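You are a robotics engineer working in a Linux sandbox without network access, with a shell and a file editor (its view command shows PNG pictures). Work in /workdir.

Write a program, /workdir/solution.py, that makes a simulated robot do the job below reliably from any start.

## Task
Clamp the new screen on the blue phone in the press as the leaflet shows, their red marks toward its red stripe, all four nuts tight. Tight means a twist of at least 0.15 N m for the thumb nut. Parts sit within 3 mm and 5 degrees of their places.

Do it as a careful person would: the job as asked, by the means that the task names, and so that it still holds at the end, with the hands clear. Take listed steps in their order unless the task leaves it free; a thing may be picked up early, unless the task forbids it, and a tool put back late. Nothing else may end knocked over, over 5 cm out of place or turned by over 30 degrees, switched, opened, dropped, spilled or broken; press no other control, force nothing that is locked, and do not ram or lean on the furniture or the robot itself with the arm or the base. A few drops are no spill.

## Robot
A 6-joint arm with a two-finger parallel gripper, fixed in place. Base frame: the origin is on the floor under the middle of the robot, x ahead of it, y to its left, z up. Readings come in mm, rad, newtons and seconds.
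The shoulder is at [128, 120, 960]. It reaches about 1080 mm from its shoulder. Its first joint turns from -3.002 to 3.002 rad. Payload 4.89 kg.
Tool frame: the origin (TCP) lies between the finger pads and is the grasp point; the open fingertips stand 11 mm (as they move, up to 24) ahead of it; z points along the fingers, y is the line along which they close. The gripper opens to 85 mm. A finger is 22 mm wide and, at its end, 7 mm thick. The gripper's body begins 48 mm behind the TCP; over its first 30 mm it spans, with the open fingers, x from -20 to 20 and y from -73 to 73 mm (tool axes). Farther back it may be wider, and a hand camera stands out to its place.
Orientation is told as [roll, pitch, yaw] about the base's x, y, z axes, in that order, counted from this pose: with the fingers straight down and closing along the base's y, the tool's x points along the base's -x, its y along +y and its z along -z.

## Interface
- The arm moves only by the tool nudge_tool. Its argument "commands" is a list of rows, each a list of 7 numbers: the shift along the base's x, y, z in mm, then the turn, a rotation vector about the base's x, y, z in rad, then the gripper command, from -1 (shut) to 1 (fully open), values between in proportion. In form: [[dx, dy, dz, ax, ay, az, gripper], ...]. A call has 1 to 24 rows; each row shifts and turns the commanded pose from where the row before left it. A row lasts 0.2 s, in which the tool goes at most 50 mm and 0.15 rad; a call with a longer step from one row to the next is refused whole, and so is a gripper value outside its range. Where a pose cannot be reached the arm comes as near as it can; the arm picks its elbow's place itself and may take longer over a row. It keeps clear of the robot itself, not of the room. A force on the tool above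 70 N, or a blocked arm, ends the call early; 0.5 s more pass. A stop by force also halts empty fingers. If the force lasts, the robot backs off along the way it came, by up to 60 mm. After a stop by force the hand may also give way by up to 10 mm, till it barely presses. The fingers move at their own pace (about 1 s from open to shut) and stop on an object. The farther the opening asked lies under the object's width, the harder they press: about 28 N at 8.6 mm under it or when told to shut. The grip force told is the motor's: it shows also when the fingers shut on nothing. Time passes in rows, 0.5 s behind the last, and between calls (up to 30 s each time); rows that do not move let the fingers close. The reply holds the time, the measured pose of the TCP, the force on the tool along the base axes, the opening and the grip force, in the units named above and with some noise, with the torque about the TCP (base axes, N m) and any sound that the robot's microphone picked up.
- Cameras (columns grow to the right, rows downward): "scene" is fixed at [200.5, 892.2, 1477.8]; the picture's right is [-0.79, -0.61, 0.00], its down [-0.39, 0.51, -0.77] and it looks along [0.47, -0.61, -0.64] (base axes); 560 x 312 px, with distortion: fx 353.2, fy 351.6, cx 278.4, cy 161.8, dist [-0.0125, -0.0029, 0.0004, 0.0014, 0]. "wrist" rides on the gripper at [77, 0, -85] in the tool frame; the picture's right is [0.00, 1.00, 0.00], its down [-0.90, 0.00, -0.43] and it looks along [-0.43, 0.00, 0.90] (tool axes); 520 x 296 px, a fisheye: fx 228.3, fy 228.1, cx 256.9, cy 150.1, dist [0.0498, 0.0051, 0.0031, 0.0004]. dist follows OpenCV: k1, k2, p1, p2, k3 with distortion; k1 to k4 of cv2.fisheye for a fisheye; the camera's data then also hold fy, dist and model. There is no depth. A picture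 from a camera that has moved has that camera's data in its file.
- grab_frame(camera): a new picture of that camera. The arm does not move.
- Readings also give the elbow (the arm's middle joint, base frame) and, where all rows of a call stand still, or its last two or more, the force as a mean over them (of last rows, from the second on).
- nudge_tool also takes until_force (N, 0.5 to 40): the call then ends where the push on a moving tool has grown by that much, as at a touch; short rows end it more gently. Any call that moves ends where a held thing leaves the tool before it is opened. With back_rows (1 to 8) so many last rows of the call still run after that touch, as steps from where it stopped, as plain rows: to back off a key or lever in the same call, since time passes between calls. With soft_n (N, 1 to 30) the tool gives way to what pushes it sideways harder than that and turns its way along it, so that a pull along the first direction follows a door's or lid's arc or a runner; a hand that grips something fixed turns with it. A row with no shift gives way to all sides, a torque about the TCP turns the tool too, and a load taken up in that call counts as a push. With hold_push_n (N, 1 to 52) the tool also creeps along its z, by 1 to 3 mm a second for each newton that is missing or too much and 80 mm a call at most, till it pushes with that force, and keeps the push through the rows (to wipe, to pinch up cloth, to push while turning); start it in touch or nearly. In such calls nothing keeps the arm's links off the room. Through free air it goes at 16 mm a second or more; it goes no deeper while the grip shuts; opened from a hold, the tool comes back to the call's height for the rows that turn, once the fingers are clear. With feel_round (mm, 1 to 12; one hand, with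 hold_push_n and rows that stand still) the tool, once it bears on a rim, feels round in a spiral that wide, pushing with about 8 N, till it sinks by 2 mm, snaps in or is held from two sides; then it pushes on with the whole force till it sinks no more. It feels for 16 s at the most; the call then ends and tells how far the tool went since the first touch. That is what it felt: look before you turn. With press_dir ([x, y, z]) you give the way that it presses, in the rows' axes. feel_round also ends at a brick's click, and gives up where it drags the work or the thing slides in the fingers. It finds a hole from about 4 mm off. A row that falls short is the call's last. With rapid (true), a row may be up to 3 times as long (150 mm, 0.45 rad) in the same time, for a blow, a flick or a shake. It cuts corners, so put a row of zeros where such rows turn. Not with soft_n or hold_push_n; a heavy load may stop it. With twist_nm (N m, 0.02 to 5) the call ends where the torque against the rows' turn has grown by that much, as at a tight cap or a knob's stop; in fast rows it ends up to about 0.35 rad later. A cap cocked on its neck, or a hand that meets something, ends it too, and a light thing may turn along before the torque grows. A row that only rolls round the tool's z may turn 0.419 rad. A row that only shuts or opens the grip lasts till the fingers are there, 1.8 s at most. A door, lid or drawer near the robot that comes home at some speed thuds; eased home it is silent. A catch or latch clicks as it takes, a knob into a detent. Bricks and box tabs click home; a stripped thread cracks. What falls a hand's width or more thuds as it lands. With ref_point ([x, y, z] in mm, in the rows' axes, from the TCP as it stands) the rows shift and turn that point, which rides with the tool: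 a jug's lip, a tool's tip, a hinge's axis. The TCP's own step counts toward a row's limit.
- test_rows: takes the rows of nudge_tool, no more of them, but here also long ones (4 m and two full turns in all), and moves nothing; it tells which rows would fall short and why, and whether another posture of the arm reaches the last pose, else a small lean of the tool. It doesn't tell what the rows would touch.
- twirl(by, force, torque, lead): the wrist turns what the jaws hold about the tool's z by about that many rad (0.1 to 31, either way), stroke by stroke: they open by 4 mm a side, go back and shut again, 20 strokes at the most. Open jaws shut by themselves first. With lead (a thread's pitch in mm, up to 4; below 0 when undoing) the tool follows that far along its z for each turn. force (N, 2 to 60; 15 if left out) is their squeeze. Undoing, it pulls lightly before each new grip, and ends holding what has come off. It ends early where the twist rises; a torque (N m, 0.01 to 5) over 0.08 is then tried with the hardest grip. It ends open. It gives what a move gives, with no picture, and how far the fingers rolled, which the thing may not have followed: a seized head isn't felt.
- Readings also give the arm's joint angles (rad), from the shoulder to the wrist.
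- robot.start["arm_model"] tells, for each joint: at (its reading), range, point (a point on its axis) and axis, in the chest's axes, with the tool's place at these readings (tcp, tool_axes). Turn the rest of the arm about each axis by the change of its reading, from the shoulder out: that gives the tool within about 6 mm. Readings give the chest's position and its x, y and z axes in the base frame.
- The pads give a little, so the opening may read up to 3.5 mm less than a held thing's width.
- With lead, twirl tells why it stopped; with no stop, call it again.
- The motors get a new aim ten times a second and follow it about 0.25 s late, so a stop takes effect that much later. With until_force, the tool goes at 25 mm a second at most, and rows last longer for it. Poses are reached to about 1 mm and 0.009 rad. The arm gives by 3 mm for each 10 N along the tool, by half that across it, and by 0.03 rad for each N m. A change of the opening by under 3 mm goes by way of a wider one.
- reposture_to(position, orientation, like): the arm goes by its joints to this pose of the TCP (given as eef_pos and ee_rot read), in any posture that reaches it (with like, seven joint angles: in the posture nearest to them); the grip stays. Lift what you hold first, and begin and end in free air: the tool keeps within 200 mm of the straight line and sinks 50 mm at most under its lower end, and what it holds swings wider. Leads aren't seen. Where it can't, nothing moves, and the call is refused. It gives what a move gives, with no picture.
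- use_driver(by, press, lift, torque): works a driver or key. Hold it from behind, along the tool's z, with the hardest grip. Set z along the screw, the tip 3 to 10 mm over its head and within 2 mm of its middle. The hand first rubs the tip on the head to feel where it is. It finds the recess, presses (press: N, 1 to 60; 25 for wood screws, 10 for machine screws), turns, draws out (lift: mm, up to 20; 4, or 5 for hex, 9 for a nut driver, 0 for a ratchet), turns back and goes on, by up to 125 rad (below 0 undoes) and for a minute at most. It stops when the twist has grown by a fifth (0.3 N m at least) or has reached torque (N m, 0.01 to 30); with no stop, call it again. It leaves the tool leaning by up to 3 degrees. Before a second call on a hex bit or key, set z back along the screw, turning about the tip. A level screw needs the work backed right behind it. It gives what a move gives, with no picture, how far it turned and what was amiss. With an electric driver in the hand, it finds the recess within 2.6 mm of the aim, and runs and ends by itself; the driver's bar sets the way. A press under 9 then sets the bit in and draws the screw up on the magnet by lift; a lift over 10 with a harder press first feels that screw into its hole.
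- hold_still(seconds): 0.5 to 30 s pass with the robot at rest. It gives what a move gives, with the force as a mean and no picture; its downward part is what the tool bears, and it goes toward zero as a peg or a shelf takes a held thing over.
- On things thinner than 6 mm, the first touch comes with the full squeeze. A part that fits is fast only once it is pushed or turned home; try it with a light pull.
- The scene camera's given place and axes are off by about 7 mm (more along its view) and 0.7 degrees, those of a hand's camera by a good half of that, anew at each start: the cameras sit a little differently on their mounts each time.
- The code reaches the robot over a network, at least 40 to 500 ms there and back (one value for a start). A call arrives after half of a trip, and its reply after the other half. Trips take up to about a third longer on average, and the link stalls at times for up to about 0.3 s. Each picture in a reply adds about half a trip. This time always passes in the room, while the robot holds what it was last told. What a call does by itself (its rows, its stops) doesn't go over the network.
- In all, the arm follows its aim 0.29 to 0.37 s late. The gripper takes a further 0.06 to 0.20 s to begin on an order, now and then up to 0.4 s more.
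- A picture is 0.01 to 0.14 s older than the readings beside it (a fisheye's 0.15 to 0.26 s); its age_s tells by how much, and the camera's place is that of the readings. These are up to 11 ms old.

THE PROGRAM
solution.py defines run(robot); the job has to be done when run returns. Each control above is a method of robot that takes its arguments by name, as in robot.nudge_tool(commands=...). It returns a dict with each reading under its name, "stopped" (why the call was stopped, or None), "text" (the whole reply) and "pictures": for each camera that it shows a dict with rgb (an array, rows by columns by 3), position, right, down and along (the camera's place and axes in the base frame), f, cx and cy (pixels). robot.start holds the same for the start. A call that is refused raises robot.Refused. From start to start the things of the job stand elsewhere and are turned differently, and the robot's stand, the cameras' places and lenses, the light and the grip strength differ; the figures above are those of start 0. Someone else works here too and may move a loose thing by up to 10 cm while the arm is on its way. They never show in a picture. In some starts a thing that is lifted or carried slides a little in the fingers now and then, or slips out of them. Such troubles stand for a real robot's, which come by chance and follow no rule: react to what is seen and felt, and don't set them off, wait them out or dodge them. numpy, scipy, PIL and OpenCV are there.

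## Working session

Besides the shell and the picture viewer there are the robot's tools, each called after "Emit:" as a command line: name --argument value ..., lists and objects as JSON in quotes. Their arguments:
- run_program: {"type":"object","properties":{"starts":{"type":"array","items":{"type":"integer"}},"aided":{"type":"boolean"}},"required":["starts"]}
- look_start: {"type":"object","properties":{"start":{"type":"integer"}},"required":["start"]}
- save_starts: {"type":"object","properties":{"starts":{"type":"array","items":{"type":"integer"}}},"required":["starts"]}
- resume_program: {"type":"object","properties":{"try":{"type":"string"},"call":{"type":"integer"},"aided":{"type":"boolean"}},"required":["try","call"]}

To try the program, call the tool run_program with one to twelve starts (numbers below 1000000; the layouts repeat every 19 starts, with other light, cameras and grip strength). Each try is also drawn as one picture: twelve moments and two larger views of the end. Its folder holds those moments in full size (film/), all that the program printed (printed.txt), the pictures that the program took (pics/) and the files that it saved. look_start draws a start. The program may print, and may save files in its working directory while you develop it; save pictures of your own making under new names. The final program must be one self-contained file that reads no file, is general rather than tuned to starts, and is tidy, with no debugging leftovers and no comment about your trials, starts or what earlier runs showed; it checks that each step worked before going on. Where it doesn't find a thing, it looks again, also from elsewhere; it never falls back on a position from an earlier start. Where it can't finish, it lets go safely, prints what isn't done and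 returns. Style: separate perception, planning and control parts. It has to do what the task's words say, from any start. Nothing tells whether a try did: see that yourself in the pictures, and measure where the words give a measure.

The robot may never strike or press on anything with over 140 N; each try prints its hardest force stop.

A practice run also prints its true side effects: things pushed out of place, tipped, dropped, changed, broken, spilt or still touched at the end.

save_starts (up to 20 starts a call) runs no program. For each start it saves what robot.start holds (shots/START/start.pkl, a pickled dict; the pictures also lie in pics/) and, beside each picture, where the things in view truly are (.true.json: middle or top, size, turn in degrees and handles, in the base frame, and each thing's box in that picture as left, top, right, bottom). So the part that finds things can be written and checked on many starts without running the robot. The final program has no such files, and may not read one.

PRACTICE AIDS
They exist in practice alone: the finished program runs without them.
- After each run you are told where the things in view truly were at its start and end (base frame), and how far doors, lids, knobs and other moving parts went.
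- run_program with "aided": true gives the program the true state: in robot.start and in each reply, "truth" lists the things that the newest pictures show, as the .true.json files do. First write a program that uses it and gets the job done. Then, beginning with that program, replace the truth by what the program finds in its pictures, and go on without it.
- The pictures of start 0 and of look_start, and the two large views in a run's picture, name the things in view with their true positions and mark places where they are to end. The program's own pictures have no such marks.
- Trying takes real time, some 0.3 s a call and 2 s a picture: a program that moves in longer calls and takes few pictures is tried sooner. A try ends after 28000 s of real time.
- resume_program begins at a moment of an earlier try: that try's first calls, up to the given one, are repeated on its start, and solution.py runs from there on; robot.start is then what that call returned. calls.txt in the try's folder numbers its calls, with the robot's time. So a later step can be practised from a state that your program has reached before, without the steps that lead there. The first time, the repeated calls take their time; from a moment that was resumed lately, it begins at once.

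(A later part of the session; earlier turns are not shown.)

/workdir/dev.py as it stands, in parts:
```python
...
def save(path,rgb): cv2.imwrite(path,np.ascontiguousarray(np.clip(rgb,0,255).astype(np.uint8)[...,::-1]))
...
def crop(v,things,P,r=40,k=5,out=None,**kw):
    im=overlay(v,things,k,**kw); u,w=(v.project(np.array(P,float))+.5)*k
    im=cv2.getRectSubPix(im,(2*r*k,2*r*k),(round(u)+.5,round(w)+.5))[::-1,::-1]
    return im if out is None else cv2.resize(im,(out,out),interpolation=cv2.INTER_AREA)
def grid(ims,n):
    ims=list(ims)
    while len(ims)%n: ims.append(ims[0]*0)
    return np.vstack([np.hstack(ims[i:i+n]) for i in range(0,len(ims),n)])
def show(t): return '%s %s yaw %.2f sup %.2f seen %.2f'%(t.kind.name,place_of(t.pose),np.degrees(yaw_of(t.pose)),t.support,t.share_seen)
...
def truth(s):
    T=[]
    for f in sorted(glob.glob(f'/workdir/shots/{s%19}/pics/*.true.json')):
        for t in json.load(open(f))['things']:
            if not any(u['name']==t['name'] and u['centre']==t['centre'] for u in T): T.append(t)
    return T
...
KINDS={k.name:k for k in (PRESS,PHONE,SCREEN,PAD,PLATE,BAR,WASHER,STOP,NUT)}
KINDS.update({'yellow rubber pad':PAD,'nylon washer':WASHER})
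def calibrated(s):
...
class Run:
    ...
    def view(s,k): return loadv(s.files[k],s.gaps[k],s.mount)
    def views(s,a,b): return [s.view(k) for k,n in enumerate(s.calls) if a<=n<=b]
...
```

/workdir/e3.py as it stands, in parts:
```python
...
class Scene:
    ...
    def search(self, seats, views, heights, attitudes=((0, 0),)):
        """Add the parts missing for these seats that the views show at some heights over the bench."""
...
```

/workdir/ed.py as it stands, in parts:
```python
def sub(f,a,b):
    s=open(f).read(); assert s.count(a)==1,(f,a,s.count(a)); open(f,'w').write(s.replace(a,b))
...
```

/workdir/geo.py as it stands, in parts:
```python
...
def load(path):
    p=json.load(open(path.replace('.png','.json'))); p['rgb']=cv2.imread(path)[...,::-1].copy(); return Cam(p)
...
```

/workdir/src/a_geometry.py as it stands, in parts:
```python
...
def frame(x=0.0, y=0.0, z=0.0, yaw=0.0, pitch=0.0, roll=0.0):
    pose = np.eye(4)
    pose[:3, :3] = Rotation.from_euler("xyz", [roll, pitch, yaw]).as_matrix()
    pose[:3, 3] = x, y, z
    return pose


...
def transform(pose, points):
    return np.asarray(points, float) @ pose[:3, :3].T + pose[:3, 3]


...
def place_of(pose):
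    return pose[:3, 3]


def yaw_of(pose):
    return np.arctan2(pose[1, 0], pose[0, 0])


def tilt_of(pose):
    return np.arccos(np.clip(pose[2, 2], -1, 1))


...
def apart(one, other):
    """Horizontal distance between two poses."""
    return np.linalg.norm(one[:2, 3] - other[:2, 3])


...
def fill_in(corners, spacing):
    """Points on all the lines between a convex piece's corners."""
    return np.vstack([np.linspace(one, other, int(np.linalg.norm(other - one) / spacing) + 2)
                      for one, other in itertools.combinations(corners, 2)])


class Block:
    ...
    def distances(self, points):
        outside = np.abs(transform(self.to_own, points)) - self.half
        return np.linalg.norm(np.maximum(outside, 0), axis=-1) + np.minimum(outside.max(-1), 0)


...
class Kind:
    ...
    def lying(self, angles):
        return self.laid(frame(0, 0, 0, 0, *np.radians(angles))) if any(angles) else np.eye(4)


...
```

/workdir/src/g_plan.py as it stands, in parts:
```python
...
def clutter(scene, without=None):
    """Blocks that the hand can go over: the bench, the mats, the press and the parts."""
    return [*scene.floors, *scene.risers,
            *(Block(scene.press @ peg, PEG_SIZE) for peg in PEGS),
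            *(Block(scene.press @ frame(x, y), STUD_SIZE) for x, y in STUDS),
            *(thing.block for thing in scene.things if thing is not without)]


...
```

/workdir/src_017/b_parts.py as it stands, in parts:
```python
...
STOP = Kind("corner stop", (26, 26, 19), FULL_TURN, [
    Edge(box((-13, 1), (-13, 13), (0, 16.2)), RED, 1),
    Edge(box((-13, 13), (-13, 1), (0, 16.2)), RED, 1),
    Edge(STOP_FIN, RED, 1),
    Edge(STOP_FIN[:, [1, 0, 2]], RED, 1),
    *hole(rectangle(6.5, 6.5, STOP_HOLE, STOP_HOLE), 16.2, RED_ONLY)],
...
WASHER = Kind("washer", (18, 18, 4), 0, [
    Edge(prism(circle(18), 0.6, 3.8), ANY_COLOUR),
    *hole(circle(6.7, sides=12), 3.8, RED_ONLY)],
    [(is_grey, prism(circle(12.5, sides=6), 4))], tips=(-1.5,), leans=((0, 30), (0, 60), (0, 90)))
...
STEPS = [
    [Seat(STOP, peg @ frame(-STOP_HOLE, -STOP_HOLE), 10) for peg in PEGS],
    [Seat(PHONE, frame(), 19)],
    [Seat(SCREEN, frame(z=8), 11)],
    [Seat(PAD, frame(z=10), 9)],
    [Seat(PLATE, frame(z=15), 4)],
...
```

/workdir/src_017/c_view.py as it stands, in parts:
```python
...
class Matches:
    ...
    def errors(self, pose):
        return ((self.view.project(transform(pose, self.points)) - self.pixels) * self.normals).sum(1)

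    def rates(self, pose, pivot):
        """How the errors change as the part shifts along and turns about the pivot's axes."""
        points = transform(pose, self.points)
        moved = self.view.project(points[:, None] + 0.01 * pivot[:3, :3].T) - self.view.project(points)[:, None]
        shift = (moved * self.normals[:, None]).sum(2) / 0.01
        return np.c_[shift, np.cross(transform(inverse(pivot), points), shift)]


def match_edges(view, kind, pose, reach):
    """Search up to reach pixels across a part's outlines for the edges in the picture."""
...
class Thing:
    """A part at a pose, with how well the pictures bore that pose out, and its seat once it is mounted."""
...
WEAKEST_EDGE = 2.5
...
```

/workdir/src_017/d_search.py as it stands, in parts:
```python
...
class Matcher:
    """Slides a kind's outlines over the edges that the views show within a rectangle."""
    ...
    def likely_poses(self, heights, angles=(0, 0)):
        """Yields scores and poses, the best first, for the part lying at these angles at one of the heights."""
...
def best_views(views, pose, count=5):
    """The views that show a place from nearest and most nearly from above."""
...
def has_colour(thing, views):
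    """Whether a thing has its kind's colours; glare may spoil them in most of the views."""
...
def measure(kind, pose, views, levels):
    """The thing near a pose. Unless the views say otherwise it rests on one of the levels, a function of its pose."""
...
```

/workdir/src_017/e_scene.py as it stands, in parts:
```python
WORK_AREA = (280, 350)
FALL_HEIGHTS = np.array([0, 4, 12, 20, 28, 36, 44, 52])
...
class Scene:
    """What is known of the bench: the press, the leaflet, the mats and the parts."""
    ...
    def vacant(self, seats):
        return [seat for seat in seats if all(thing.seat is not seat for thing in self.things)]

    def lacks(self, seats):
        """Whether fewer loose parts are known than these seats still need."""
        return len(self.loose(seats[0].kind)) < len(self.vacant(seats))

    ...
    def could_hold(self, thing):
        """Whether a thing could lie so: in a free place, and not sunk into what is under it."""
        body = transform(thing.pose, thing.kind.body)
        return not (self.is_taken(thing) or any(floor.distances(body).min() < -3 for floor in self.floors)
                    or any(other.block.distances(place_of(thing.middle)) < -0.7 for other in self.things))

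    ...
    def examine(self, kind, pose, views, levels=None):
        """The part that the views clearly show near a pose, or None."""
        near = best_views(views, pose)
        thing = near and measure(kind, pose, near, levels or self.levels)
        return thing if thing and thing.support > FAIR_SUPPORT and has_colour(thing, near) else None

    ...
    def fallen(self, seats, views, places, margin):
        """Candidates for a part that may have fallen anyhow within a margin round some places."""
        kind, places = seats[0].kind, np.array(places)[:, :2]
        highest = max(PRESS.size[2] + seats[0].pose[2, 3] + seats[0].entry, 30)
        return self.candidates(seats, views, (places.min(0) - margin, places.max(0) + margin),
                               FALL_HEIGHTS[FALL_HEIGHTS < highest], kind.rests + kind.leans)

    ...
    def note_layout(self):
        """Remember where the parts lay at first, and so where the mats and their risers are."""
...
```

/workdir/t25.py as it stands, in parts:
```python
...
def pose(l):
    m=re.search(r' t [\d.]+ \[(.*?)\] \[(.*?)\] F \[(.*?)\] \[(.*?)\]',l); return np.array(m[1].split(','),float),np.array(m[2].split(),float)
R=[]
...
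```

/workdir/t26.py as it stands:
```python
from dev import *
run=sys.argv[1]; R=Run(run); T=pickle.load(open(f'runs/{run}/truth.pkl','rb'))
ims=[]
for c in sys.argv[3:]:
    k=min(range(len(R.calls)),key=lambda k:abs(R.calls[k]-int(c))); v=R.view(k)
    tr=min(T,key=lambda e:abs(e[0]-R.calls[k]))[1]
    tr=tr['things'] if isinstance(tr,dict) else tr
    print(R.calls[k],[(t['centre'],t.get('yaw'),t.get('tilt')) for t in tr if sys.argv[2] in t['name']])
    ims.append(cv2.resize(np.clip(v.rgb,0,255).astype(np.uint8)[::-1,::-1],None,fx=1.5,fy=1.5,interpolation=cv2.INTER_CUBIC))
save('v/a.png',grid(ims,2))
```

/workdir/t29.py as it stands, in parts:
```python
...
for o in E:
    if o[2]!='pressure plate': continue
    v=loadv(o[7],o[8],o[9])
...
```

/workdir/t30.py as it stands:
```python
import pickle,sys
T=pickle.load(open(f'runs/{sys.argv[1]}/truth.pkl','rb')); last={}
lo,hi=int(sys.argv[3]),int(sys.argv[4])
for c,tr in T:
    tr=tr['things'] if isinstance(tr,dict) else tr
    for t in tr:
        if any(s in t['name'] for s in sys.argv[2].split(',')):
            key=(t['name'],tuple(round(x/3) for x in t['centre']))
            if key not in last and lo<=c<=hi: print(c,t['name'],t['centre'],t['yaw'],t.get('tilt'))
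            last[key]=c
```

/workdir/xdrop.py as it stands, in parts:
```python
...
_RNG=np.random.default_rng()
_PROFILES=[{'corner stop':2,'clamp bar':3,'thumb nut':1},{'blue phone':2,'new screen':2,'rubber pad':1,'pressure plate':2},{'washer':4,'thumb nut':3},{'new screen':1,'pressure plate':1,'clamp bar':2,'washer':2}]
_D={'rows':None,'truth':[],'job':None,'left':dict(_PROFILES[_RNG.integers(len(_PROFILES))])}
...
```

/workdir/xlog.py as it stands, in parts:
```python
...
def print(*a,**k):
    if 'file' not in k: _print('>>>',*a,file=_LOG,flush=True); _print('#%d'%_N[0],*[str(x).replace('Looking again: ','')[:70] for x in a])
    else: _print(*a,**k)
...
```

View /workdir/v/a.png

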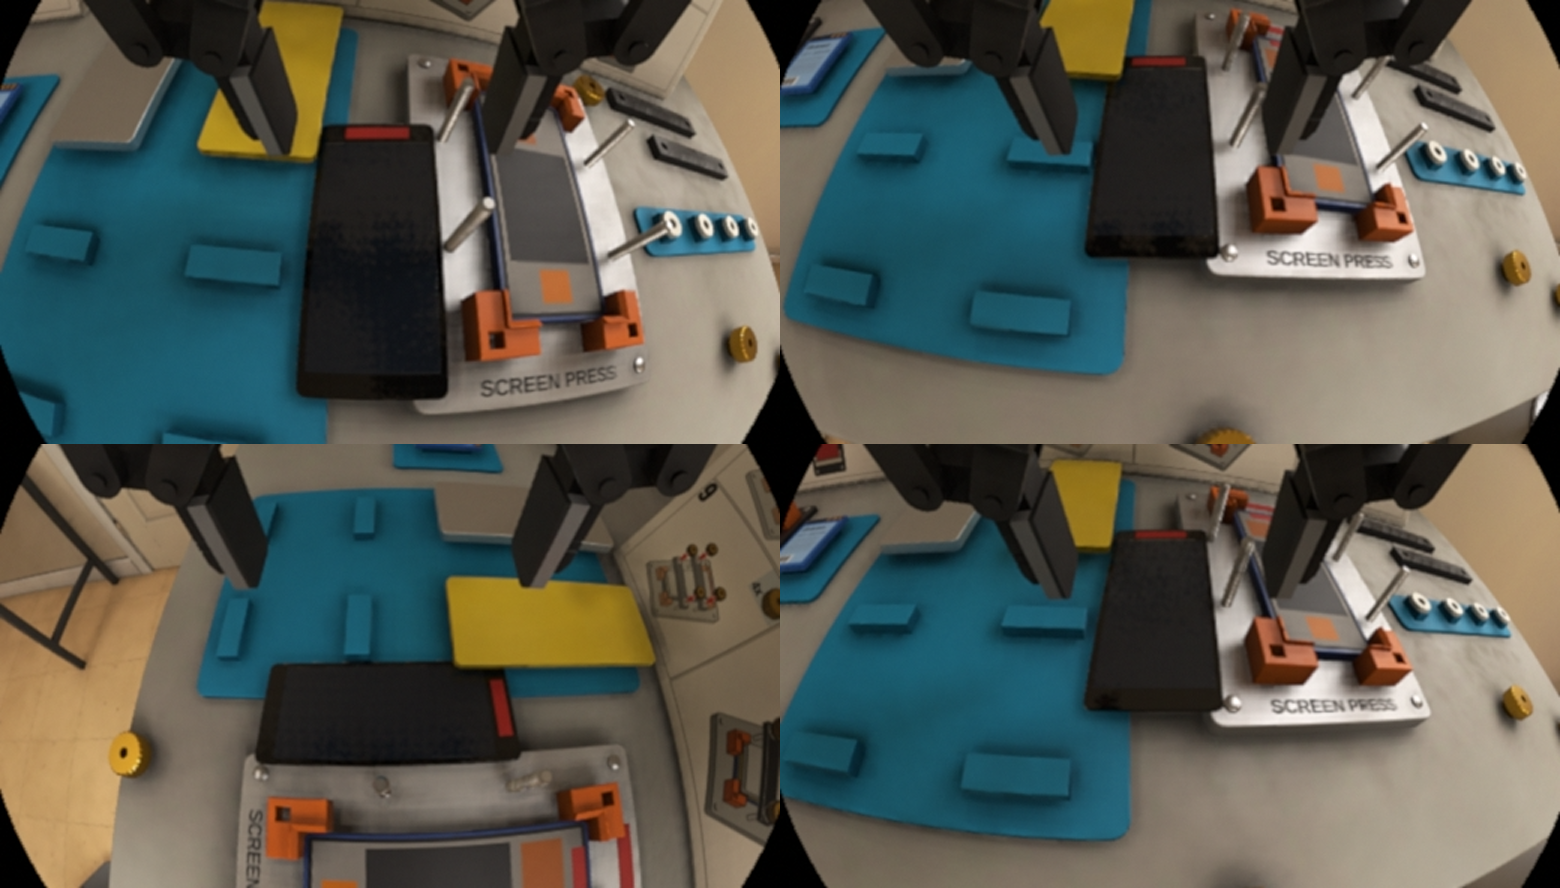

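```bash
cd /workdir && export OMP_NUM_THREADS=1 OPENBLAS_NUM_THREADS=1 && grep "^PLAN\|^FALLEN\|^TRACK\|^DRAG\|>>>\|^VERIFY" runs/019_start78/log.txt | awk '/isn.t in the fingers/{n++} n>=3' | sed -e 's/array//g' -e 's/  */ /g' -e 's/washer//g' -e 's/seen 1.00//' | cut -c1-190 | head -62
```

```text
>>> Looking again: the  isn't in the fingers
FALLEN 110  [831.31 300.11 751.82] rpy [ 0. 0. -0.1] sup 0.78r
FALLEN 15  [830.92 300.27 751.82] rpy [ 0. 0. -0.02] sup 0.78r
PLAN (' [772.15 118.65 743.82] rpy [ 0. 0. -60.98] sup 0.95 ', 'grasp', ([ 0. , 0. , 22.56]), ([ 0. , 0. , 89.02]), 'w', 18, 'cost 0', 'seat', ([ 30., -48., 32.]))
TRACK  [771.7 119.21 743.82] rpy [ 0. 0. -60.98] sup 0.89  moved [-0.45 0.57 0. ] 0.0
>>> Looking again: the  isn't in the fingers
FALLEN 110  [807.58 343.12 779.6 ] rpy [62.79 1.32 89.01] sup 0.74 |  [790.15 331.91 776. ] rpy [112.85 0.89 -89.87] sup 0.74 |  [806.98 357.88 780.98] rpy [62.11 1.38 89.12] sup 0.72
FALLEN 15 
FALLEN 15  [807.94 328.9 783.36] rpy [72.93 1.05 90.57] sup 0.71
PLAN (' [807.94 328.9 783.36] rpy [72.93 1.05 90.57] sup 0.71 ', 'grasp', ([ 0. , 18.56, 15.02]), ([ 1.05, 0. , -179.43]), 'w', 18, 'cost 56', 'seat', None)
TRACK FAILED  [807.94 328.9 783.36] rpy [72.93 1.05 90.57] sup 0.71 
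>>> Looking again: the  isn't where it was
FALLEN 110 
FALLEN 600  [770.87 710.38 750.73] rpy [48.53 14.76 71.77] sup 0.85 |  [767.29 689.53 748.62] rpy [71.26 -0.5 92.45] sup 0.71 |  [782.13 685.24 791.72] rpy [23.72 3.06 97.04] sup 0.69
FALLEN 15  [770.37 709.76 751.99] rpy [51.8 -5.41 90.81] sup 0.71
PLAN (' [770.37 709.76 751.99] rpy [51.8 -5.41 90.81] sup 0.71 ', 'grasp', ([ 0. , 14.37, 10.34]), ([ -6.44, 32.83, 177.3 ]), 'w', 18, 'cost 43', 'seat', None)
TRACK FAILED  [770.37 709.76 751.99] rpy [51.8 -5.41 90.81] sup 0.71 
>>> Looking again: the  isn't where it was
FALLEN 110  [763.71 706.33 756.29] rpy [70.09 3.74 88.02] sup 0.81 |  [888.74 709.11 791.9 ] rpy [ 77.6 -8.39 -106.87] sup 0.78 |  [764.96 690.35 754.24] rpy [66.67 -0.74 91.93] sup 0.78
FALLEN 15  [768.84 706.5 755.28] rpy [ 9.8 52.29 4.82] sup 0.73
PLAN (' [768.84 706.5 755.28] rpy [ 9.8 52.29 4.82] sup 0.73 ', 'grasp', ([-13.18, -7.61, 11.73]), ([ -29.51, 9.6 , -168.07]), 'w', 18, 'cost 21', 'seat', None)
TRACK FAILED  [768.84 706.5 755.28] rpy [ 9.8 52.29 4.82] sup 0.73 
>>> Looking again: the  isn't where it was
FALLEN 110  [769.65 713.83 749.12] rpy [57.44 -4.87 78.9 ] sup 0.80 |  [807.8 686.38 760.78] rpy [ 56.89 -10.1 85.92] sup 0.79 |  [765.24 690.32 753.62] rpy [64.44 -1.09 90.68] sup 0.74
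FALLEN 15  [768.3 706.21 756.37] rpy [14.4 52.74 7.17] sup 0.77
FALLEN 15  [805.46 697.76 763.54] rpy [51.54 -5.05 91.14] sup 0.64
FALLEN 15 
FALLEN 600  [1021.96 674.44 796.68] rpy [ 79.04 -0.44 -137.82] sup 0.90 |  [813.4 689.2 754.01] rpy [61.88 -1.7 88.7 ] sup 0.80 |  [831.3 299.96 751.82] rpy [0. 0. 0.] sup 0.70r
FALLEN 15  [1030. 690.42 799.55] rpy [99.84 -0.89 42.76] sup 0.95 |  [1021.4 673.73 796.69] rpy [ 78.94 -0.46 -137.92] sup 0.70
PLAN (' [768.3 706.21 756.37] rpy [14.4 52.74 7.17] sup 0.77 ', 'grasp', ([-16.44, -9.49, 5.86]), ([ -32.37, 9.32, -169.8 ]), 'w', 18, 'cost 29', 'seat', None)
TRACK  [769.01 708.32 756.37] rpy [14.4 52.74 7.17] sup 0.66  moved [0.71 2.11 0. ] 0.0
>>> Looking again: stopped in row 4: the force on the tool changed by as much as was asked; the commanded pose now lies on the row's line, as far along as the tool got
FALLEN 110  [811.96 692.71 756.52] rpy [58.41 3.5 86.96] sup 0.90 |  [770.07 709.78 750.77] rpy [ 4.18 49.81 1.94] sup 0.88 |  [820.1 704.07 751.52] rpy [123.55 0.7 -87.79] sup 0.81
FALLEN 15  [821.32 691.65 755.1 ] rpy [110.23 -1.32 -78.1 ] sup 0.72 |  [806.82 700.36 752.73] rpy [23.5 20.91 4.4 ] sup 0.67
FALLEN 15  [770.01 706.64 752.23] rpy [12.03 51.19 5.78] sup 0.74 |  [760.1 703.35 762.82] rpy [68.13 -1.02 93.4 ] sup 0.72
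PLAN (' [821.32 691.65 755.1 ] rpy [110.23 -1.32 -78.1 ] sup 0.72 ', 'grasp', ([ 0. , 16.53, 9.28]), ([ 1.83, 43.99, -166.83]), 'w', 18, 'cost 46', 'seat', None)
TRACK  [820.61 691.06 755.1 ] rpy [110.23 -1.32 -78.1 ] sup 0.69  moved [-0.71 -0.59 0. ] 0.0
>>> Looking again: stopped in row 4: the force on the tool changed by as much as was asked; the commanded pose now lies on the row's line, as far along as the tool got
FALLEN 110  [934.14 689.54 794.43] rpy [ 76.69 0.93 -130.86] sup 0.94 |  [817.62 696.69 756.15] rpy [114.01 -0.35 -92.15] sup 0.87 |  [762.82 706.69 756.89] rpy [66.55 13.12 86.31] sup 0.80
FALLEN 15  [920.25 687.03 758.93] rpy [ 76.69 5.53 -131.28] sup 0.83 |  [948.08 687.9 748.59] rpy [129.49 0.4 -1.12] sup 0.80 |  [933.33 692.64 802.59] rpy [100.72 0.23 45.26] sup 0.79
PLAN None
DRAG None
>>> Looking again: no  can be taken
FALLEN 110  [816.63 695.29 757.47] rpy [116.11 -0.28 -93.75] sup 0.85 |  [805.79 686.12 763.44] rpy [51.33 -4.15 79.99] sup 0.76 |  [766.4 690.34 752. ] rpy [59.59 -0.4 94.02] sup 0.73
FALLEN 15  [816.6 701.36 751.78] rpy [113.82 -0.17 -88.55] sup 0.78
FALLEN 15  [814.88 690.53 758.72] rpy [71.64 0.68 99.71] sup 0.78
PLAN (' [814.88 690.53 758.72] rpy [71.64 0.68 99.71] sup 0.78 ', 'grasp', ([-10.03, 17.37, 1.59]), ([ -29.48, 19.38, -170.67]), 'w', 18, 'cost 67', 'seat', None)
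TRACK FAILED  [814.88 690.53 758.72] rpy [71.64 0.68 99.71] sup 0.78 
>>> Looking again: the  isn't where it was
FALLEN 110  [770.3 710.67 750.42] rpy [ 49.88 -12.9 96.61] sup 0.88 |  [810.23 690.59 760.14] rpy [11.1 54.53 5.73] sup 0.83 |  [768.97 685.11 793.09] rpy [-12.88 -1.12 0.13] sup 0.68
FALLEN 15  [759.47 698.38 764.46] rpy [68.45 -1.39 92.62] sup 0.67 |  [773.03 706.33 754.61] rpy [ 97.61 -0.51 -77.79] sup 0.60
FALLEN 15  [819.69 697.83 758.49] rpy [111.55 -0.92 -80.63] sup 0.78
FALLEN 15  [762.8 688.66 758.33] rpy [63.69 -1.14 90.64] sup 0.63
FALLEN 600  [831.17 300.09 751.82] rpy [0. 0. 0.] sup 0.75r |  [769.53 681.84 767.8 ] rpy [99.72 -0.3 3.5 ] sup 0.77 |  [762.61 696.76 758.36] rpy [73.02 -0.09 94.92] sup 0.75
FALLEN 15  [831. 300.17 751.82] rpy [ 0. 0. -24.24] sup 0.82r
PLAN (' [819.69 697.83 758.49] rpy [111.55 -0.92 -80.63] sup 0.78 ', 'grasp', ([ 0. , 13.92, 7.75]), ([ 1.28, 43.99, -169.74]), 'w', 18, 'cost 43', 'seat', None)
TRACK FAILED  [819.69 697.83 758.49] rpy [111.55 -0.92 -80.63] sup 0.78 
>>> Looking again: the  isn't where it was
FALLEN 110  [924.94 687.84 770.55] rpy [ 77.05 0.85 -131.03] sup 0.91 |  [817.45 691.75 756.19] rpy [113.49 0.78 -89.21] sup 0.84 |  [885.87 694.11 807.88] rpy [ 73.9 -1.14 -123.95] sup 0.81
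FALLEN 15  [934.72 689.96 795.36] rpy [ 76.78 0.2 -131.48] sup 0.96 |  [918.26 686.63 754.44] rpy [ 74.1 1.45 -134.8 ] sup 0.79 |  [913.16 696.64 751.82] rpy [0. 0. 0.] sup 0.61r
PLAN None
DRAG (([831.52, 300.14, 781.91]), ([ 0., 25., 90.]), ([30., 0., 0.]))
```

```bash
cd /workdir && export OMP_NUM_THREADS=1 OPENBLAS_NUM_THREADS=1 && python3 t26.py 019_start78 xx 570 595 650 795 986 1079
```

```text
570 []
595 []
650 []
796 []
986 []
1079 []
```

View /workdir/v/a.png

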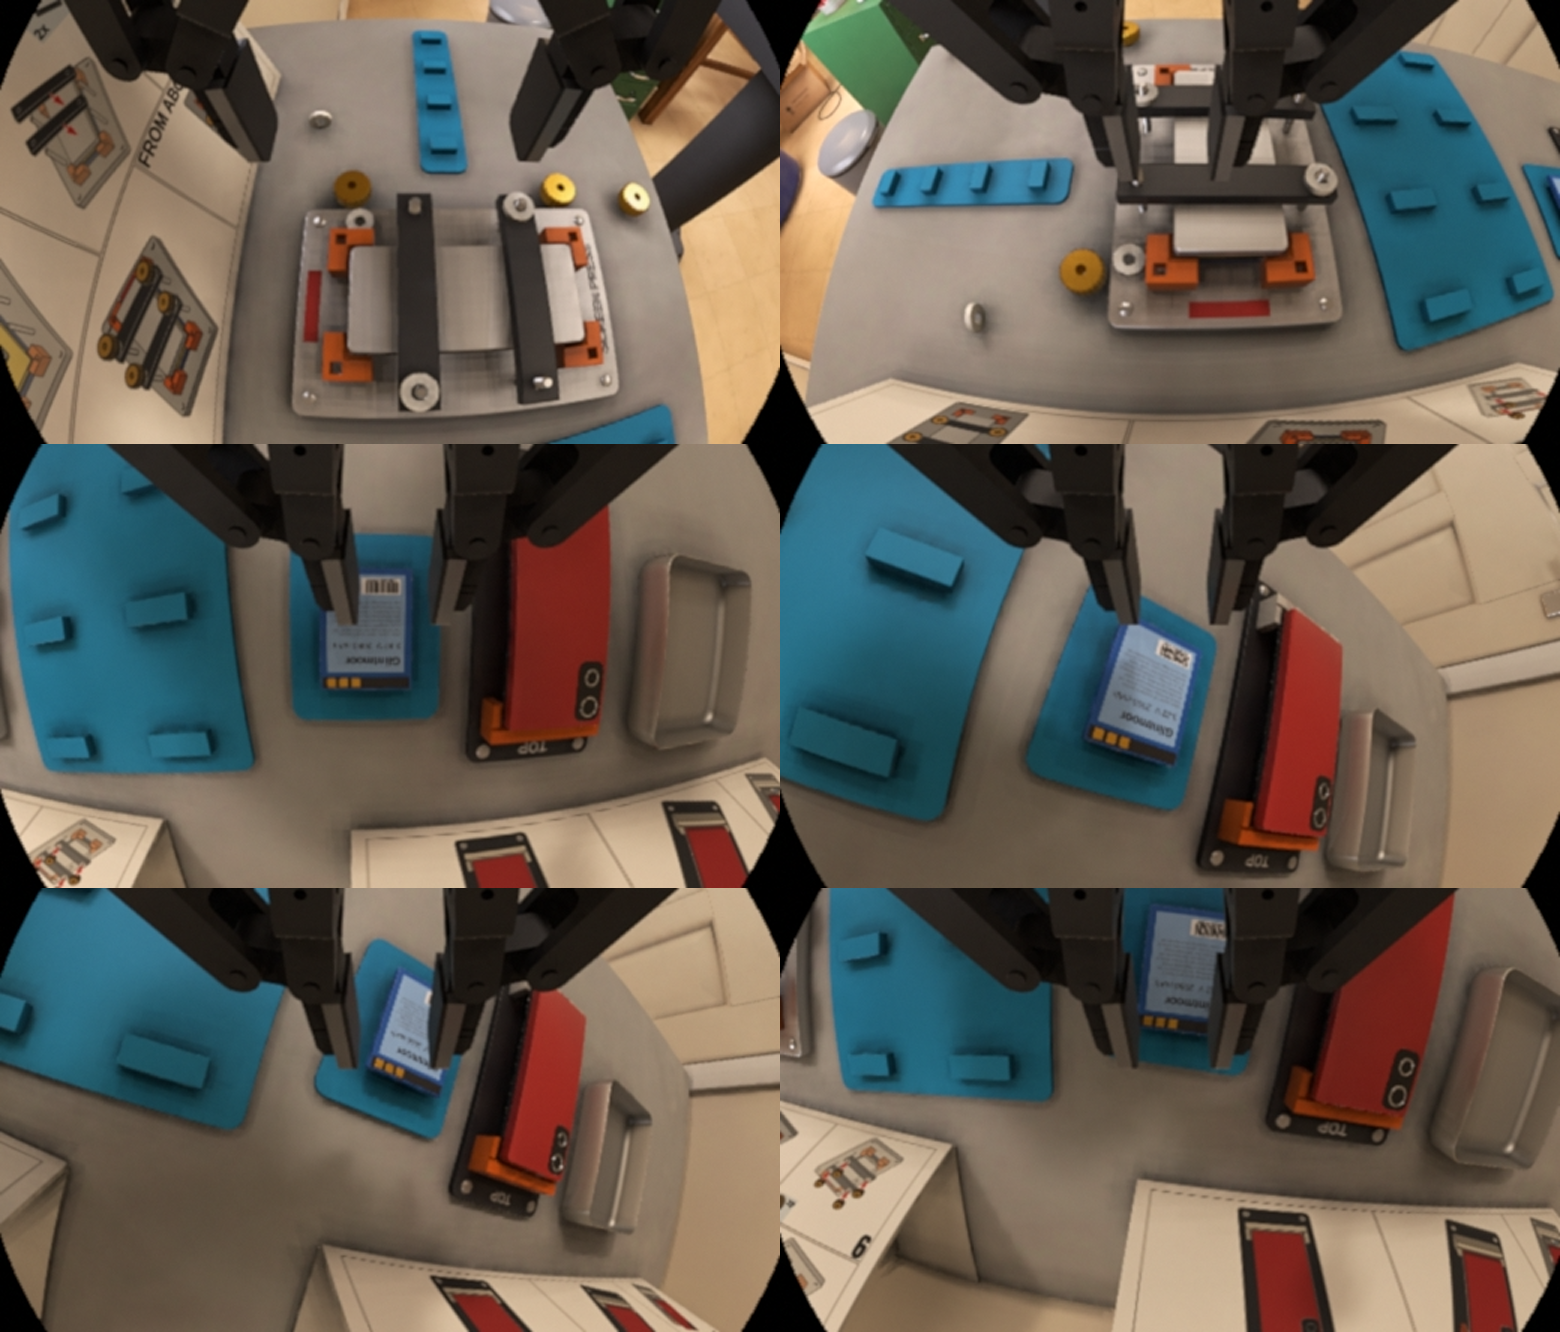

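```bash
cd /workdir && export OMP_NUM_THREADS=1 OPENBLAS_NUM_THREADS=1 && cat > stock.py <<'E'
"re-surveys of a run, rebuilt offline"
from dev import *
import os
NAMES={'blue phone':'blue phone','new screen':'new screen','rubber pad':'rubber pad','pressure plate':'pressure plate','clamp bar':'clamp bar','washer':'washer','thumb nut':'thumb nut','corner stop':'corner stop'}
def parse(l):
    m=re.match(r'\s*([a-z ]+) \[(.*?)\] rpy \[(.*?)\] sup ([\d.]+)',l)
    if not m: return None
    p=np.array(m.group(2).split(),float); e=np.radians(np.array(m.group(3).split(),float))
    return Thing(KINDS[m.group(1)],frame(*p,e[2],e[1],e[0]),float(m.group(4)))
def seat_of(t,press):
    return min((s for S in STEPS for s in S if s.kind is t.kind),key=lambda s:np.linalg.norm(place_of(press@s.pose)-place_of(t.pose)))
def stocks(run):
    R=Run(run); T=pickle.load(open(f'runs/{run}/truth.pkl','rb')) if os.path.exists(f'runs/{run}/truth.pkl') else []
    n=0; out=[]; plan=None; pos=None; cur=None; first=None
    for i,l in enumerate(R.lines):
        if m:=re.match(r'   #(\d+)',l):
            n=int(m.group(1))
            if m:=re.search(r' t [\d.]+ \[(.*?)\]',l): pos=np.array(m.group(1).split(','),float)
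        if l.startswith("PLAN ('"): plan=parse(l[7:])
        if l.startswith('>>> Look'): cur=dict(a=n,why=l[19:60],trail=[place_of(plan.pose),pos] if plan else [pos],kind=plan and plan.kind)
        if l.startswith('STOCK'):
            th=[]
            for x in R.lines[i+1:]:
                t=parse(x) if x.startswith('   ') and '#' not in x else None
                if not t: break
                if 'SEATED' in x: t.seat=seat_of(t,R.press)
                th.append(t)
            if first is None: first=dict(b=n,things=th)
            else:
                cur.update(b=n,things=th,ks=[k for k,c in enumerate(R.calls) if cur['a']<c<=n]); tr={}
                for c,x in T:
                    if cur['a']+4<c<=n:
                        for t in (x['things'] if isinstance(x,dict) else x): tr[(t['name'],tuple(round(u/4) for u in t['centre']))]=t
                cur['truth']=list(tr.values()); out.append(cur)
    return R,first,out
def true_one(t,truth,tol=6):
    return any(t.kind.name in u['name'] and np.linalg.norm(np.array(u['centre'])-place_of(t.middle))<tol for u in truth)
def scene_of(R,first,s):
    sc=Scene(R.press,R.leaflet); sc.things=[replace(t) for t in first['things']]; sc.note_layout()
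    sc.things=[replace(t) for t in s['things'] if t.seat]
    seats=next(S for S in STEPS if sc.vacant(S))
    sc.things+=[replace(t) for t in s['things'] if not t.seat and (t.kind is not seats[0].kind or any(h.kind is t.kind and apart(h.pose,t.pose)<3 and t.upright for h in sc.homes))]
    return sc,seats
E
cat > t31.py <<'E'
from stock import *
from scipy.linalg import eigh
def balanced(t,views):
    A=np.zeros((2,2));B=A.copy()
    for v in views:
        m=match_edges(v,t.kind,t.pose,2)
        if m:
            r=m.rates(t.pose,frame(*place_of(t.pose)))[:,:2]; r/=np.linalg.norm(r,axis=1,keepdims=True)+1e-9; e=m.errors(t.pose)
            g=(np.abs(e-np.clip(np.median(e),-.5,.5))<1)&(m.strength>WEAKEST_EDGE); A+=r[g].T@r[g]; B+=r.T@r
    return eigh(A,B)[0][0]
rows=[]
for run in sys.argv[2:]:
    R,first,S=stocks(run); V0=R.views(0,first['b'])[1:]
    for s in S:
        if len(s['ks'])<11: continue
        sc,seats=scene_of(R,first,s)
        if not sc.lacks(seats): continue
        V=[R.view(k) for k in s['ks'][:11]]
        c=sc.fallen(seats,V,s['trail'],600 if seats[0].kind is WASHER else 200)
        missing=[u for u in s['truth'] if seats[0].kind.name in u['name'] and not any(true_one(t,[u]) for t in sc.things+c)]
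        for t in c:
            old=sc.examine(t.kind,t.pose,V0)
            gap=min(b.distances(transform(t.pose,t.kind.body)).min() for b in clutter(sc))
            rows.append((run,s['a'],t.kind.name,true_one(t,s['truth']),t.support,t.resting,old.support if old else 0,np.linalg.norm(place_of(old.middle)-place_of(t.middle)) if old else 99,gap,balanced(t,best_views(V,t.pose)),place_of(t.middle)-place_of(sc.press),np.degrees(tilt_of(t.pose))))
        if missing: print(run,s['a'],'MISSING',[(u['centre'],u['tilt']) for u in missing],flush=True)
pickle.dump(rows,open(f'v/cand{sys.argv[1]}.pkl','wb'))
E
(timeout 3000 python3 t31.py 0 019_start73 019_start74 019_start75 019_start76 019_start77 019_start79 > o1.txt 2>&1 &) ; timeout 570 python3 t31.py 1 019_start80 019_start81 > o2.txt 2>&1; cat o1.txt o2.txt
```

```text
(no output)
```

```bash
cd /workdir && export OMP_NUM_THREADS=1 OPENBLAS_NUM_THREADS=1 && ls -la v/cand*; cat o1.txt o2.txt; ps aux | grep t31 | head -3; (timeout 3000 python3 t31.py 2 019_start78 019_start83 019_start84 > o2.txt 2>&1 &); sleep 500; ls v/cand*; cat o1.txt o2.txt
```

```text
-rw-r--r-- 1 agent agent 4057 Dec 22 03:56 v/cand1.pkl
agent     8033  0.0  0.0   7696  3200 ?        S    03:48   0:00 timeout 3000 python3 t31.py 0 019_start73 019_start74 019_start75 019_start76 019_start77 019_start79
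agent     8058  0.0  0.0   4320  2692 ?        S    03:56   0:00 grep t31
v/cand1.pkl
019_start78 531 MISSING [([868.0, 208.0, 748.0], 90)]
019_start78 595 MISSING [([868.0, 208.0, 748.0], 90)]
019_start78 650 MISSING [([868.0, 208.0, 748.0], 90)]
019_start78 703 MISSING [([868.0, 208.0, 748.0], 90)]
019_start78 869 MISSING [([868.0, 208.0, 748.0], 90)]
```

```bash
cd /workdir && export OMP_NUM_THREADS=1 OPENBLAS_NUM_THREADS=1 && cat > t32.py <<'E'
from stock import *
R,first,S=stocks('019_start78'); ims=[]
for s in S:
    if s['a'] not in (531,595,650): continue
    sc,seats=scene_of(R,first,s); V=[R.view(k) for k in s['ks'][:11]]
    best=None
    for yaw in range(0,180,30):
        p=frame(868,208,739.8,np.radians(yaw))@WASHER.lying((0,90)); near=best_views(V,p)
        t=measure(WASHER,p,near,sc.levels)
        if best is None or t.support>best.support: best=t
    print(s['a'],place_of(best.middle),np.degrees(tilt_of(best.pose)),best.support,has_colour(best,near),sc.could_hold(best))
    ims+=[crop(v,[best],place_of(best.middle),20,6) for v in near]
    M=Matcher(WASHER,V,(700,100),(900,400))
    for i,(sco,p) in enumerate(itertools.islice(M.likely_poses(sc.bench+FALL_HEIGHTS[:7],(0,90)),60)):
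        if apart(p,best.pose)<9: print('  rank',i,sco,place_of(p))
        if i in (0,10): print('  at',i,sco,place_of(p))
save('v/a.png',grid(ims,5))
E
python3 t32.py
```

```text
531 [867.74 209.42 747.73] 82.79273813588564 0.759493670886076 True True
  at 0 0.7099603414535522 [805.96 365.67 776.82]
  at 10 0.661281406879425 [844.71 321.92 760.82]
  rank 51 0.5371754169464111 [864.2  212.45 748.82]
595 [865.38 207.49 753.07] 88.30863329693615 0.7919463087248322 True True
  at 0 0.7025030255317688 [805.96 366.92 776.82]
  at 10 0.66389000415802 [714.2  384.95 768.82]
  rank 25 0.6175857782363892 [865.45 212.45 748.82]
650 [866.   207.31 752.59] 84.89773738937996 0.7682926829268293 True True
  at 0 0.704331636428833 [788.69 334.36 768.82]
  at 10 0.6640617847442627 [714.2  384.95 768.82]
  rank 42 0.5483294725418091 [864.2  212.45 748.82]
```

View /workdir/v/a.png

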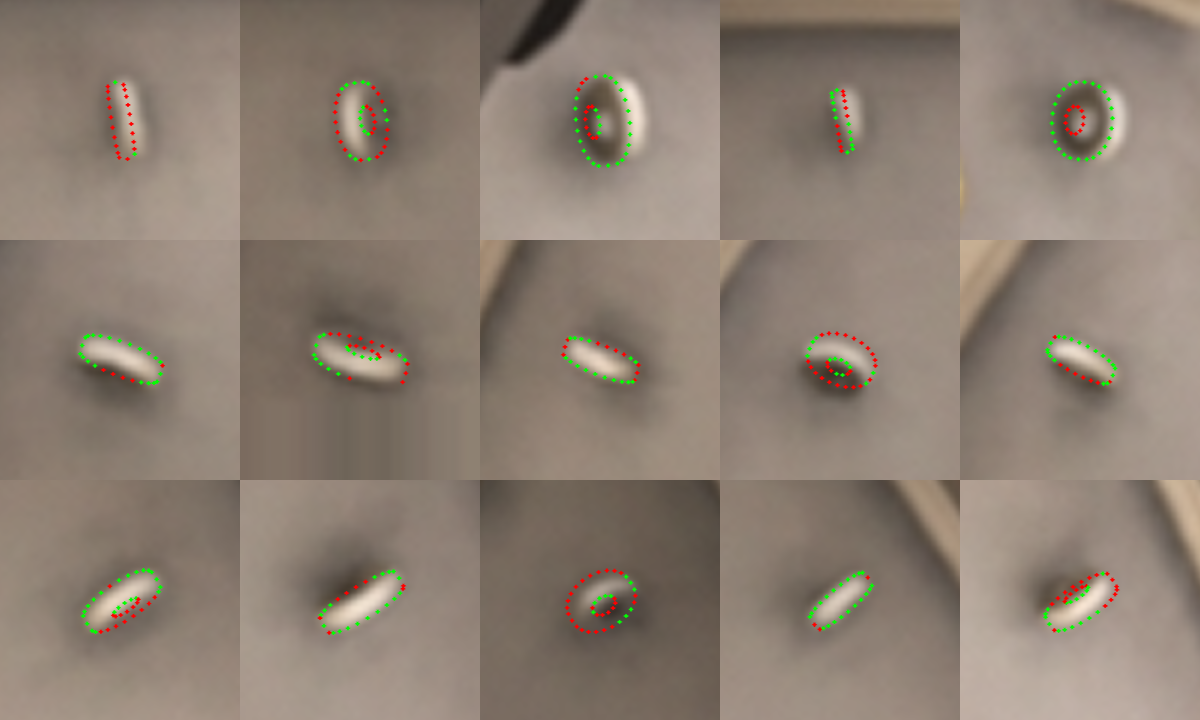

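```bash
cd /workdir && export OMP_NUM_THREADS=1 OPENBLAS_NUM_THREADS=1 && while pgrep -f t31.py >/dev/null; do sleep 5; done; cat o1.txt o2.txt | tail -n +6; cat > t33.py <<'E'
from dev import *
rows=[r for f in glob.glob('v/cand?.pkl') for r in pickle.load(open(f,'rb'))]
print(len(rows),sum(r[3] for r in rows))
f=lambda r:'%s %4d %-8s sup %.2f%s old %.2f %4.1f gap %4.1f bal %.2f %s t%.0f'%(r[0][-2:],r[1],r[2][-8:],r[4],'r'if r[5] else ' ',r[6],r[7],r[8],r[9],r[10].round(),r[11])
print('TRUE with a weak feature')
for r in rows:
    if r[3] and (r[4]<.74 or r[6]>0 or r[8]>1.5 or r[9]<.62): print(f(r))
F=[r for r in rows if not r[3] and r[4]>.66]
print('FALSE',len(F),'static',sum(r[6]>0 for r in F),'gap',sum(r[8]>3 for r in F),'bal',sum(r[9]<.5 for r in F))
for r in F:
    if r[6]==0 and r[8]<3 and r[9]>.5: print(f(r))
E
python3 t33.py
```

```text
Still running in the background as job /tmp/bash_jobs.1000/c34951cc77cc (pid 8102).
```

```bash
cd /workdir && ls -la v/cand*; ps aux | grep "t31.py" | grep -v grep | cut -c1-160
```

```text
-rw-r--r-- 1 agent agent 4057 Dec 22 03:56 v/cand1.pkl
agent     8033  0.0  0.0   7696  3200 ?        S    03:48   0:00 timeout 3000 python3 t31.py 0 019_start73 019_start74 019_start75 019_start76 019_start77 019_s
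agent     8061  0.0  0.0   7696  3164 ?        S    03:56   0:00 timeout 3000 python3 t31.py 2 019_start78 019_start83 019_start84
```

```bash
cd /workdir && kill -9 8033 8061; sleep 2; ps aux | grep "t31.py" | grep -v grep | cut -c1-100; python3 - <<'E'
from ed import *
print(open('ed.py').read())
E
```

```text
def sub(f,a,b):
    s=open(f).read(); assert s.count(a)==1,(f,a,s.count(a)); open(f,'w').write(s.replace(a,b))
def between(f,a,b,new):
    s=open(f).read(); i=s.index(a); j=s.index(b,i) if b else len(s); open(f,'w').write(s[:i]+new+s[j:])
A,B,C,D,E,G,M,P=['src/'+n+'.py' for n in ('a_geometry','b_parts','c_view','d_search','e_scene','g_plan','m_arm','p_job')]
```

```bash
cd /workdir && sleep 3; ls -la v/cand*; ps aux | grep "t31" | grep -v grep | cut -c1-100; cat o1.txt; tail -n +6 o2.txt; cat /tmp/bash_jobs.1000/c34951cc77cc/stdout | tail -40
```

```text
-rw-r--r-- 1 agent agent 4057 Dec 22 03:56 v/cand1.pkl
019_start75 137 MISSING [([669.0, 378.0, 749.0], 0)]
019_start75 641 MISSING [([867.0, 291.0, 754.0], 0), ([848.0, 312.0, 802.0], 11)]
019_start75 691 MISSING [([867.0, 291.0, 754.0], 0), ([848.0, 312.0, 802.0], 11)]
019_start78 920 MISSING [([868.0, 208.0, 748.0], 90)]
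019_start78 986 MISSING [([868.0, 208.0, 748.0], 90)]
019_start78 1079 MISSING [([868.0, 208.0, 748.0], 90)]
019_start78 1135 MISSING [([868.0, 208.0, 748.0], 90)]
019_start78 1199 MISSING [([868.0, 208.0, 748.0], 90)]
019_start78 1255 MISSING [([868.0, 208.0, 748.0], 90)]
019_start78 1305 MISSING [([868.0, 208.0, 748.0], 90)]
019_start78 1400 MISSING [([868.0, 208.0, 748.0], 90)]
019_start78 1455 MISSING [([868.0, 208.0, 748.0], 90)]
019_start78 650 MISSING [([868.0, 208.0, 748.0], 90)]
019_start78 703 MISSING [([868.0, 208.0, 748.0], 90)]
019_start78 869 MISSING [([868.0, 208.0, 748.0], 90)]
019_start78 920 MISSING [([868.0, 208.0, 748.0], 90)]
019_start78 986 MISSING [([868.0, 208.0, 748.0], 90)]
019_start78 1079 MISSING [([868.0, 208.0, 748.0], 90)]
019_start78 1135 MISSING [([868.0, 208.0, 748.0], 90)]
019_start78 1199 MISSING [([868.0, 208.0, 748.0], 90)]
019_start78 1255 MISSING [([868.0, 208.0, 748.0], 90)]
019_start78 1305 MISSING [([868.0, 208.0, 748.0], 90)]
019_start78 1400 MISSING [([868.0, 208.0, 748.0], 90)]
019_start78 1455 MISSING [([868.0, 208.0, 748.0], 90)]
27 10
TRUE with a weak feature
80  414 re plate sup 1.00r old 0.78  1.0 gap  8.0 bal 0.99 [-92. 145.   4.] t0
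81  564 re plate sup 0.92r old 0.95  8.1 gap  8.0 bal 0.90 [-88. 201.   4.] t0
81  691 re plate sup 0.98r old 0.95  8.0 gap  8.0 bal 0.94 [-89. 200.   4.] t0
FALSE 10 static 3 gap 8 bal 4
```

```bash
cd /workdir && export OMP_NUM_THREADS=1 OPENBLAS_NUM_THREADS=1 && python3 - <<'E'
from ed import *
f='t31.py'
sub(f,"600 if seats[0].kind is WASHER else 200","200")
sub(f,"transform(t.pose,t.kind.body)","transform(t.pose,fill_in(t.kind.body,8))")
sub(f,"        if missing:","        pickle.dump(rows,open(f'v/cand{sys.argv[1]}.pkl','wb'))\n        if missing:")
sub(f,"        if len(s['ks'])<11: continue","        if len(s['ks'])<11 or (run[-2:]=='78' and s['a'] not in (470,531,703,920)): continue")
E
nohup setsid python3 t31.py 0 019_start73 019_start74 019_start75 019_start76 019_start77 019_start79 019_start78 019_start83 019_start84 > o1.txt 2>&1 &
cd /workdir; grep -A22 "^STOCK" runs/019_start75/log.txt | grep -m7 "corner stop" | cut -c1-100;  python3 t30.py 019_start75 stop 0 200 | head -20; grep -n "FALLEN" runs/019_start75/log.txt | head -3 | cut -c1-250; grep -m5 "^PLAN" runs/019_start75/log.txt | cut -c1-200
```

```text
   corner stop [647.54 203.26 740.06] rpy [ 0.    0.   66.07] sup 0.94 seen 1.00 
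   corner stop [955.65  83.2  740.06] rpy [   0.      0.   -159.68] sup 0.91 seen 1.00 
   corner stop [688.22 151.42 740.06] rpy [   0.      0.   -147.74] sup 0.87 seen 1.00 
PLAN ('corner stop [688.22 151.42 740.06] rpy [   0.      0.   -147.74] sup 0.87 seen 1.00', 'grasp'
TRACK corner stop [688.42 151.09 740.06] rpy [   0.      0.   -147.95] sup 1.00 seen 1.00 moved [ 0.
   corner stop [751.1  385.18 752.06] rpy [  0.     0.   -89.96] sup 0.00 seen 0.00 SEATED
   corner stop [751.14 324.38 752.06] rpy [0.   0.   0.04] sup 0.00 seen 0.00 SEATED
2 corner stop [689.0, 152.0, 749.0] -148.0 0
2 corner stop [956.0, 84.0, 749.0] -160.0 0
2 corner stop [669.0, 378.0, 749.0] 100.0 0
2 corner stop [648.0, 204.0, 749.0] 66.0 0
76 corner stop [751.0, 385.0, 786.0] -90.0 0
83 corner stop [751.0, 386.0, 761.0] -90.0 0
97 corner stop [750.0, 324.0, 786.0] 0.0 0
105 corner stop [751.0, 324.0, 761.0] 0.0 0
127 corner stop [883.0, 325.0, 786.0] 90.0 0
137 corner stop [884.0, 325.0, 761.0] 90.0 0
200 corner stop [884.0, 386.0, 785.0] 180.0 0
176:FALLEN 110 
177:FALLEN 600 corner stop [668.7  377.46 740.06] rpy [  0.     0.   100.08] sup 0.92r | corner stop [651.02 495.37 761.17] rpy [-94.01  48.27 -85.47] sup 0.62
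186:FALLEN 15 corner stop [668.56 377.66 740.06] rpy [ 0.    0.   99.75] sup 0.90r
PLAN ('corner stop [688.22 151.42 740.06] rpy [   0.      0.   -147.74] sup 0.87 seen 1.00', 'grasp', array([-0.  , -6.  , 26.77]), array([  0.  ,   0.  , -57.74]), 'w', 26, 'cost 0', 'seat', array([-
PLAN ('corner stop [647.54 203.26 740.06] rpy [ 0.    0.   66.07] sup 0.94 seen 1.00', 'grasp', array([-6.  ,  0.  , 26.77]), array([ 0.  ,  0.  , 66.07]), 'w', 26, 'cost 0', 'seat', array([-66.4, -30
PLAN ('corner stop [955.65  83.2  740.06] rpy [   0.      0.   -159.68] sup 0.91 seen 1.00', 'grasp', array([-0.  , -6.  , 26.77]), array([  0.  ,   0.  , 110.32]), 'w', 26, 'cost 0', 'seat', array([ 
PLAN None
PLAN ('corner stop [668.56 377.66 740.06] rpy [ 0.    0.   99.75] sup 0.90 seen 1.00', 'grasp', array([-3.1 ,  0.  , 27.94]), array([ -0.  ,  -7.  , -80.25]), 'w', 26, 'cost 7', 'seat', array([66.4, 3
```

```bash
cd /workdir && export OMP_NUM_THREADS=1 OPENBLAS_NUM_THREADS=1 && cat > t34.py <<'E'
from stock import *
R,first,S=stocks('019_start75'); V=R.views(0,first['b'])[1:]
sc=Scene(R.press,R.leaflet)
p=frame(668.6,377.6,740.06,np.radians(100)); near=best_views(V,p); t=measure(STOP,p,near,sc.levels)
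print(len(V),show(t),has_colour(t,near),sc.could_hold(t))
save('v/a.png',grid([crop(v,[t],place_of(t.middle),30,4) for v in near],5))
M=Matcher(STOP,V,*np.clip(([-np.inf],[np.inf]),sc.press[:2,3]-WORK_AREA,sc.press[:2,3]+WORK_AREA))
for sco,p in itertools.islice(M.likely_poses([sc.bench],(0,0)),8):
    t=sc.examine(STOP,p,V); print('%.2f'%sco,place_of(p),np.degrees(yaw_of(p)).round(),t and (show(t),np.degrees(tilt_of(t.pose)).round(1)))
E
python3 t34.py; for r in 83:280 77:1000 84:1238; do echo == $r; cat runs/019_start${r%:*}/printed.txt | grep -B4 -A1 "^#${r#*:} " | cut -c1-70; done
```

```text
19 corner stop [668.28 377.53 740.06] yaw 100.21 sup 0.80 seen 1.00 True True
0.78 [668.17 377.98 740.06] 99.0 ('corner stop [668.25 377.56 740.06] yaw 100.28 sup 0.80 seen 1.00', np.float64(0.0))
0.78 [646.92 202.98 740.06] 66.0 ('corner stop [647.53 203.27 740.06] yaw 66.08 sup 0.94 seen 1.00', np.float64(0.0))
0.77 [688.17 151.73 740.06] -145.0 ('corner stop [688.22 151.42 740.06] yaw -147.74 sup 0.87 seen 1.00', np.float64(0.0))
0.63 [954.42  84.23 740.06] -162.0 ('corner stop [955.64  83.21 740.06] yaw -159.70 sup 0.91 seen 1.00', np.float64(0.0))
0.33 [671.92 499.23 740.06] -178.0 None
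0.33 [765.67 559.23 740.06] 83.0 None
0.32 [766.92 589.23 740.06] -178.0 None
0.32 [670.67 474.23 740.06] 83.0 None
== 83:280
#75 DROP corner stop
#77 the corner stop isn't in the fingers
#138 DROP corner stop
#140 the corner stop isn't in the fingers
#280 no corner stop can be taken
#509 DROP clamp bar
== 77:1000
#682 the clamp bar isn't in the fingers
#747 a fallen clamp bar has been set down
#805 DROP clamp bar
#807 the clamp bar isn't in the fingers
#1000 no washer can be taken
#1067 a fallen washer has been set down
== 84:1238
#938 the washer isn't in the fingers
#1010 DROP washer
#1012 the washer isn't in the fingers
#1081 a fallen washer has been set down
#1238 no washer can be taken
#1320 DROP thumb nut
```

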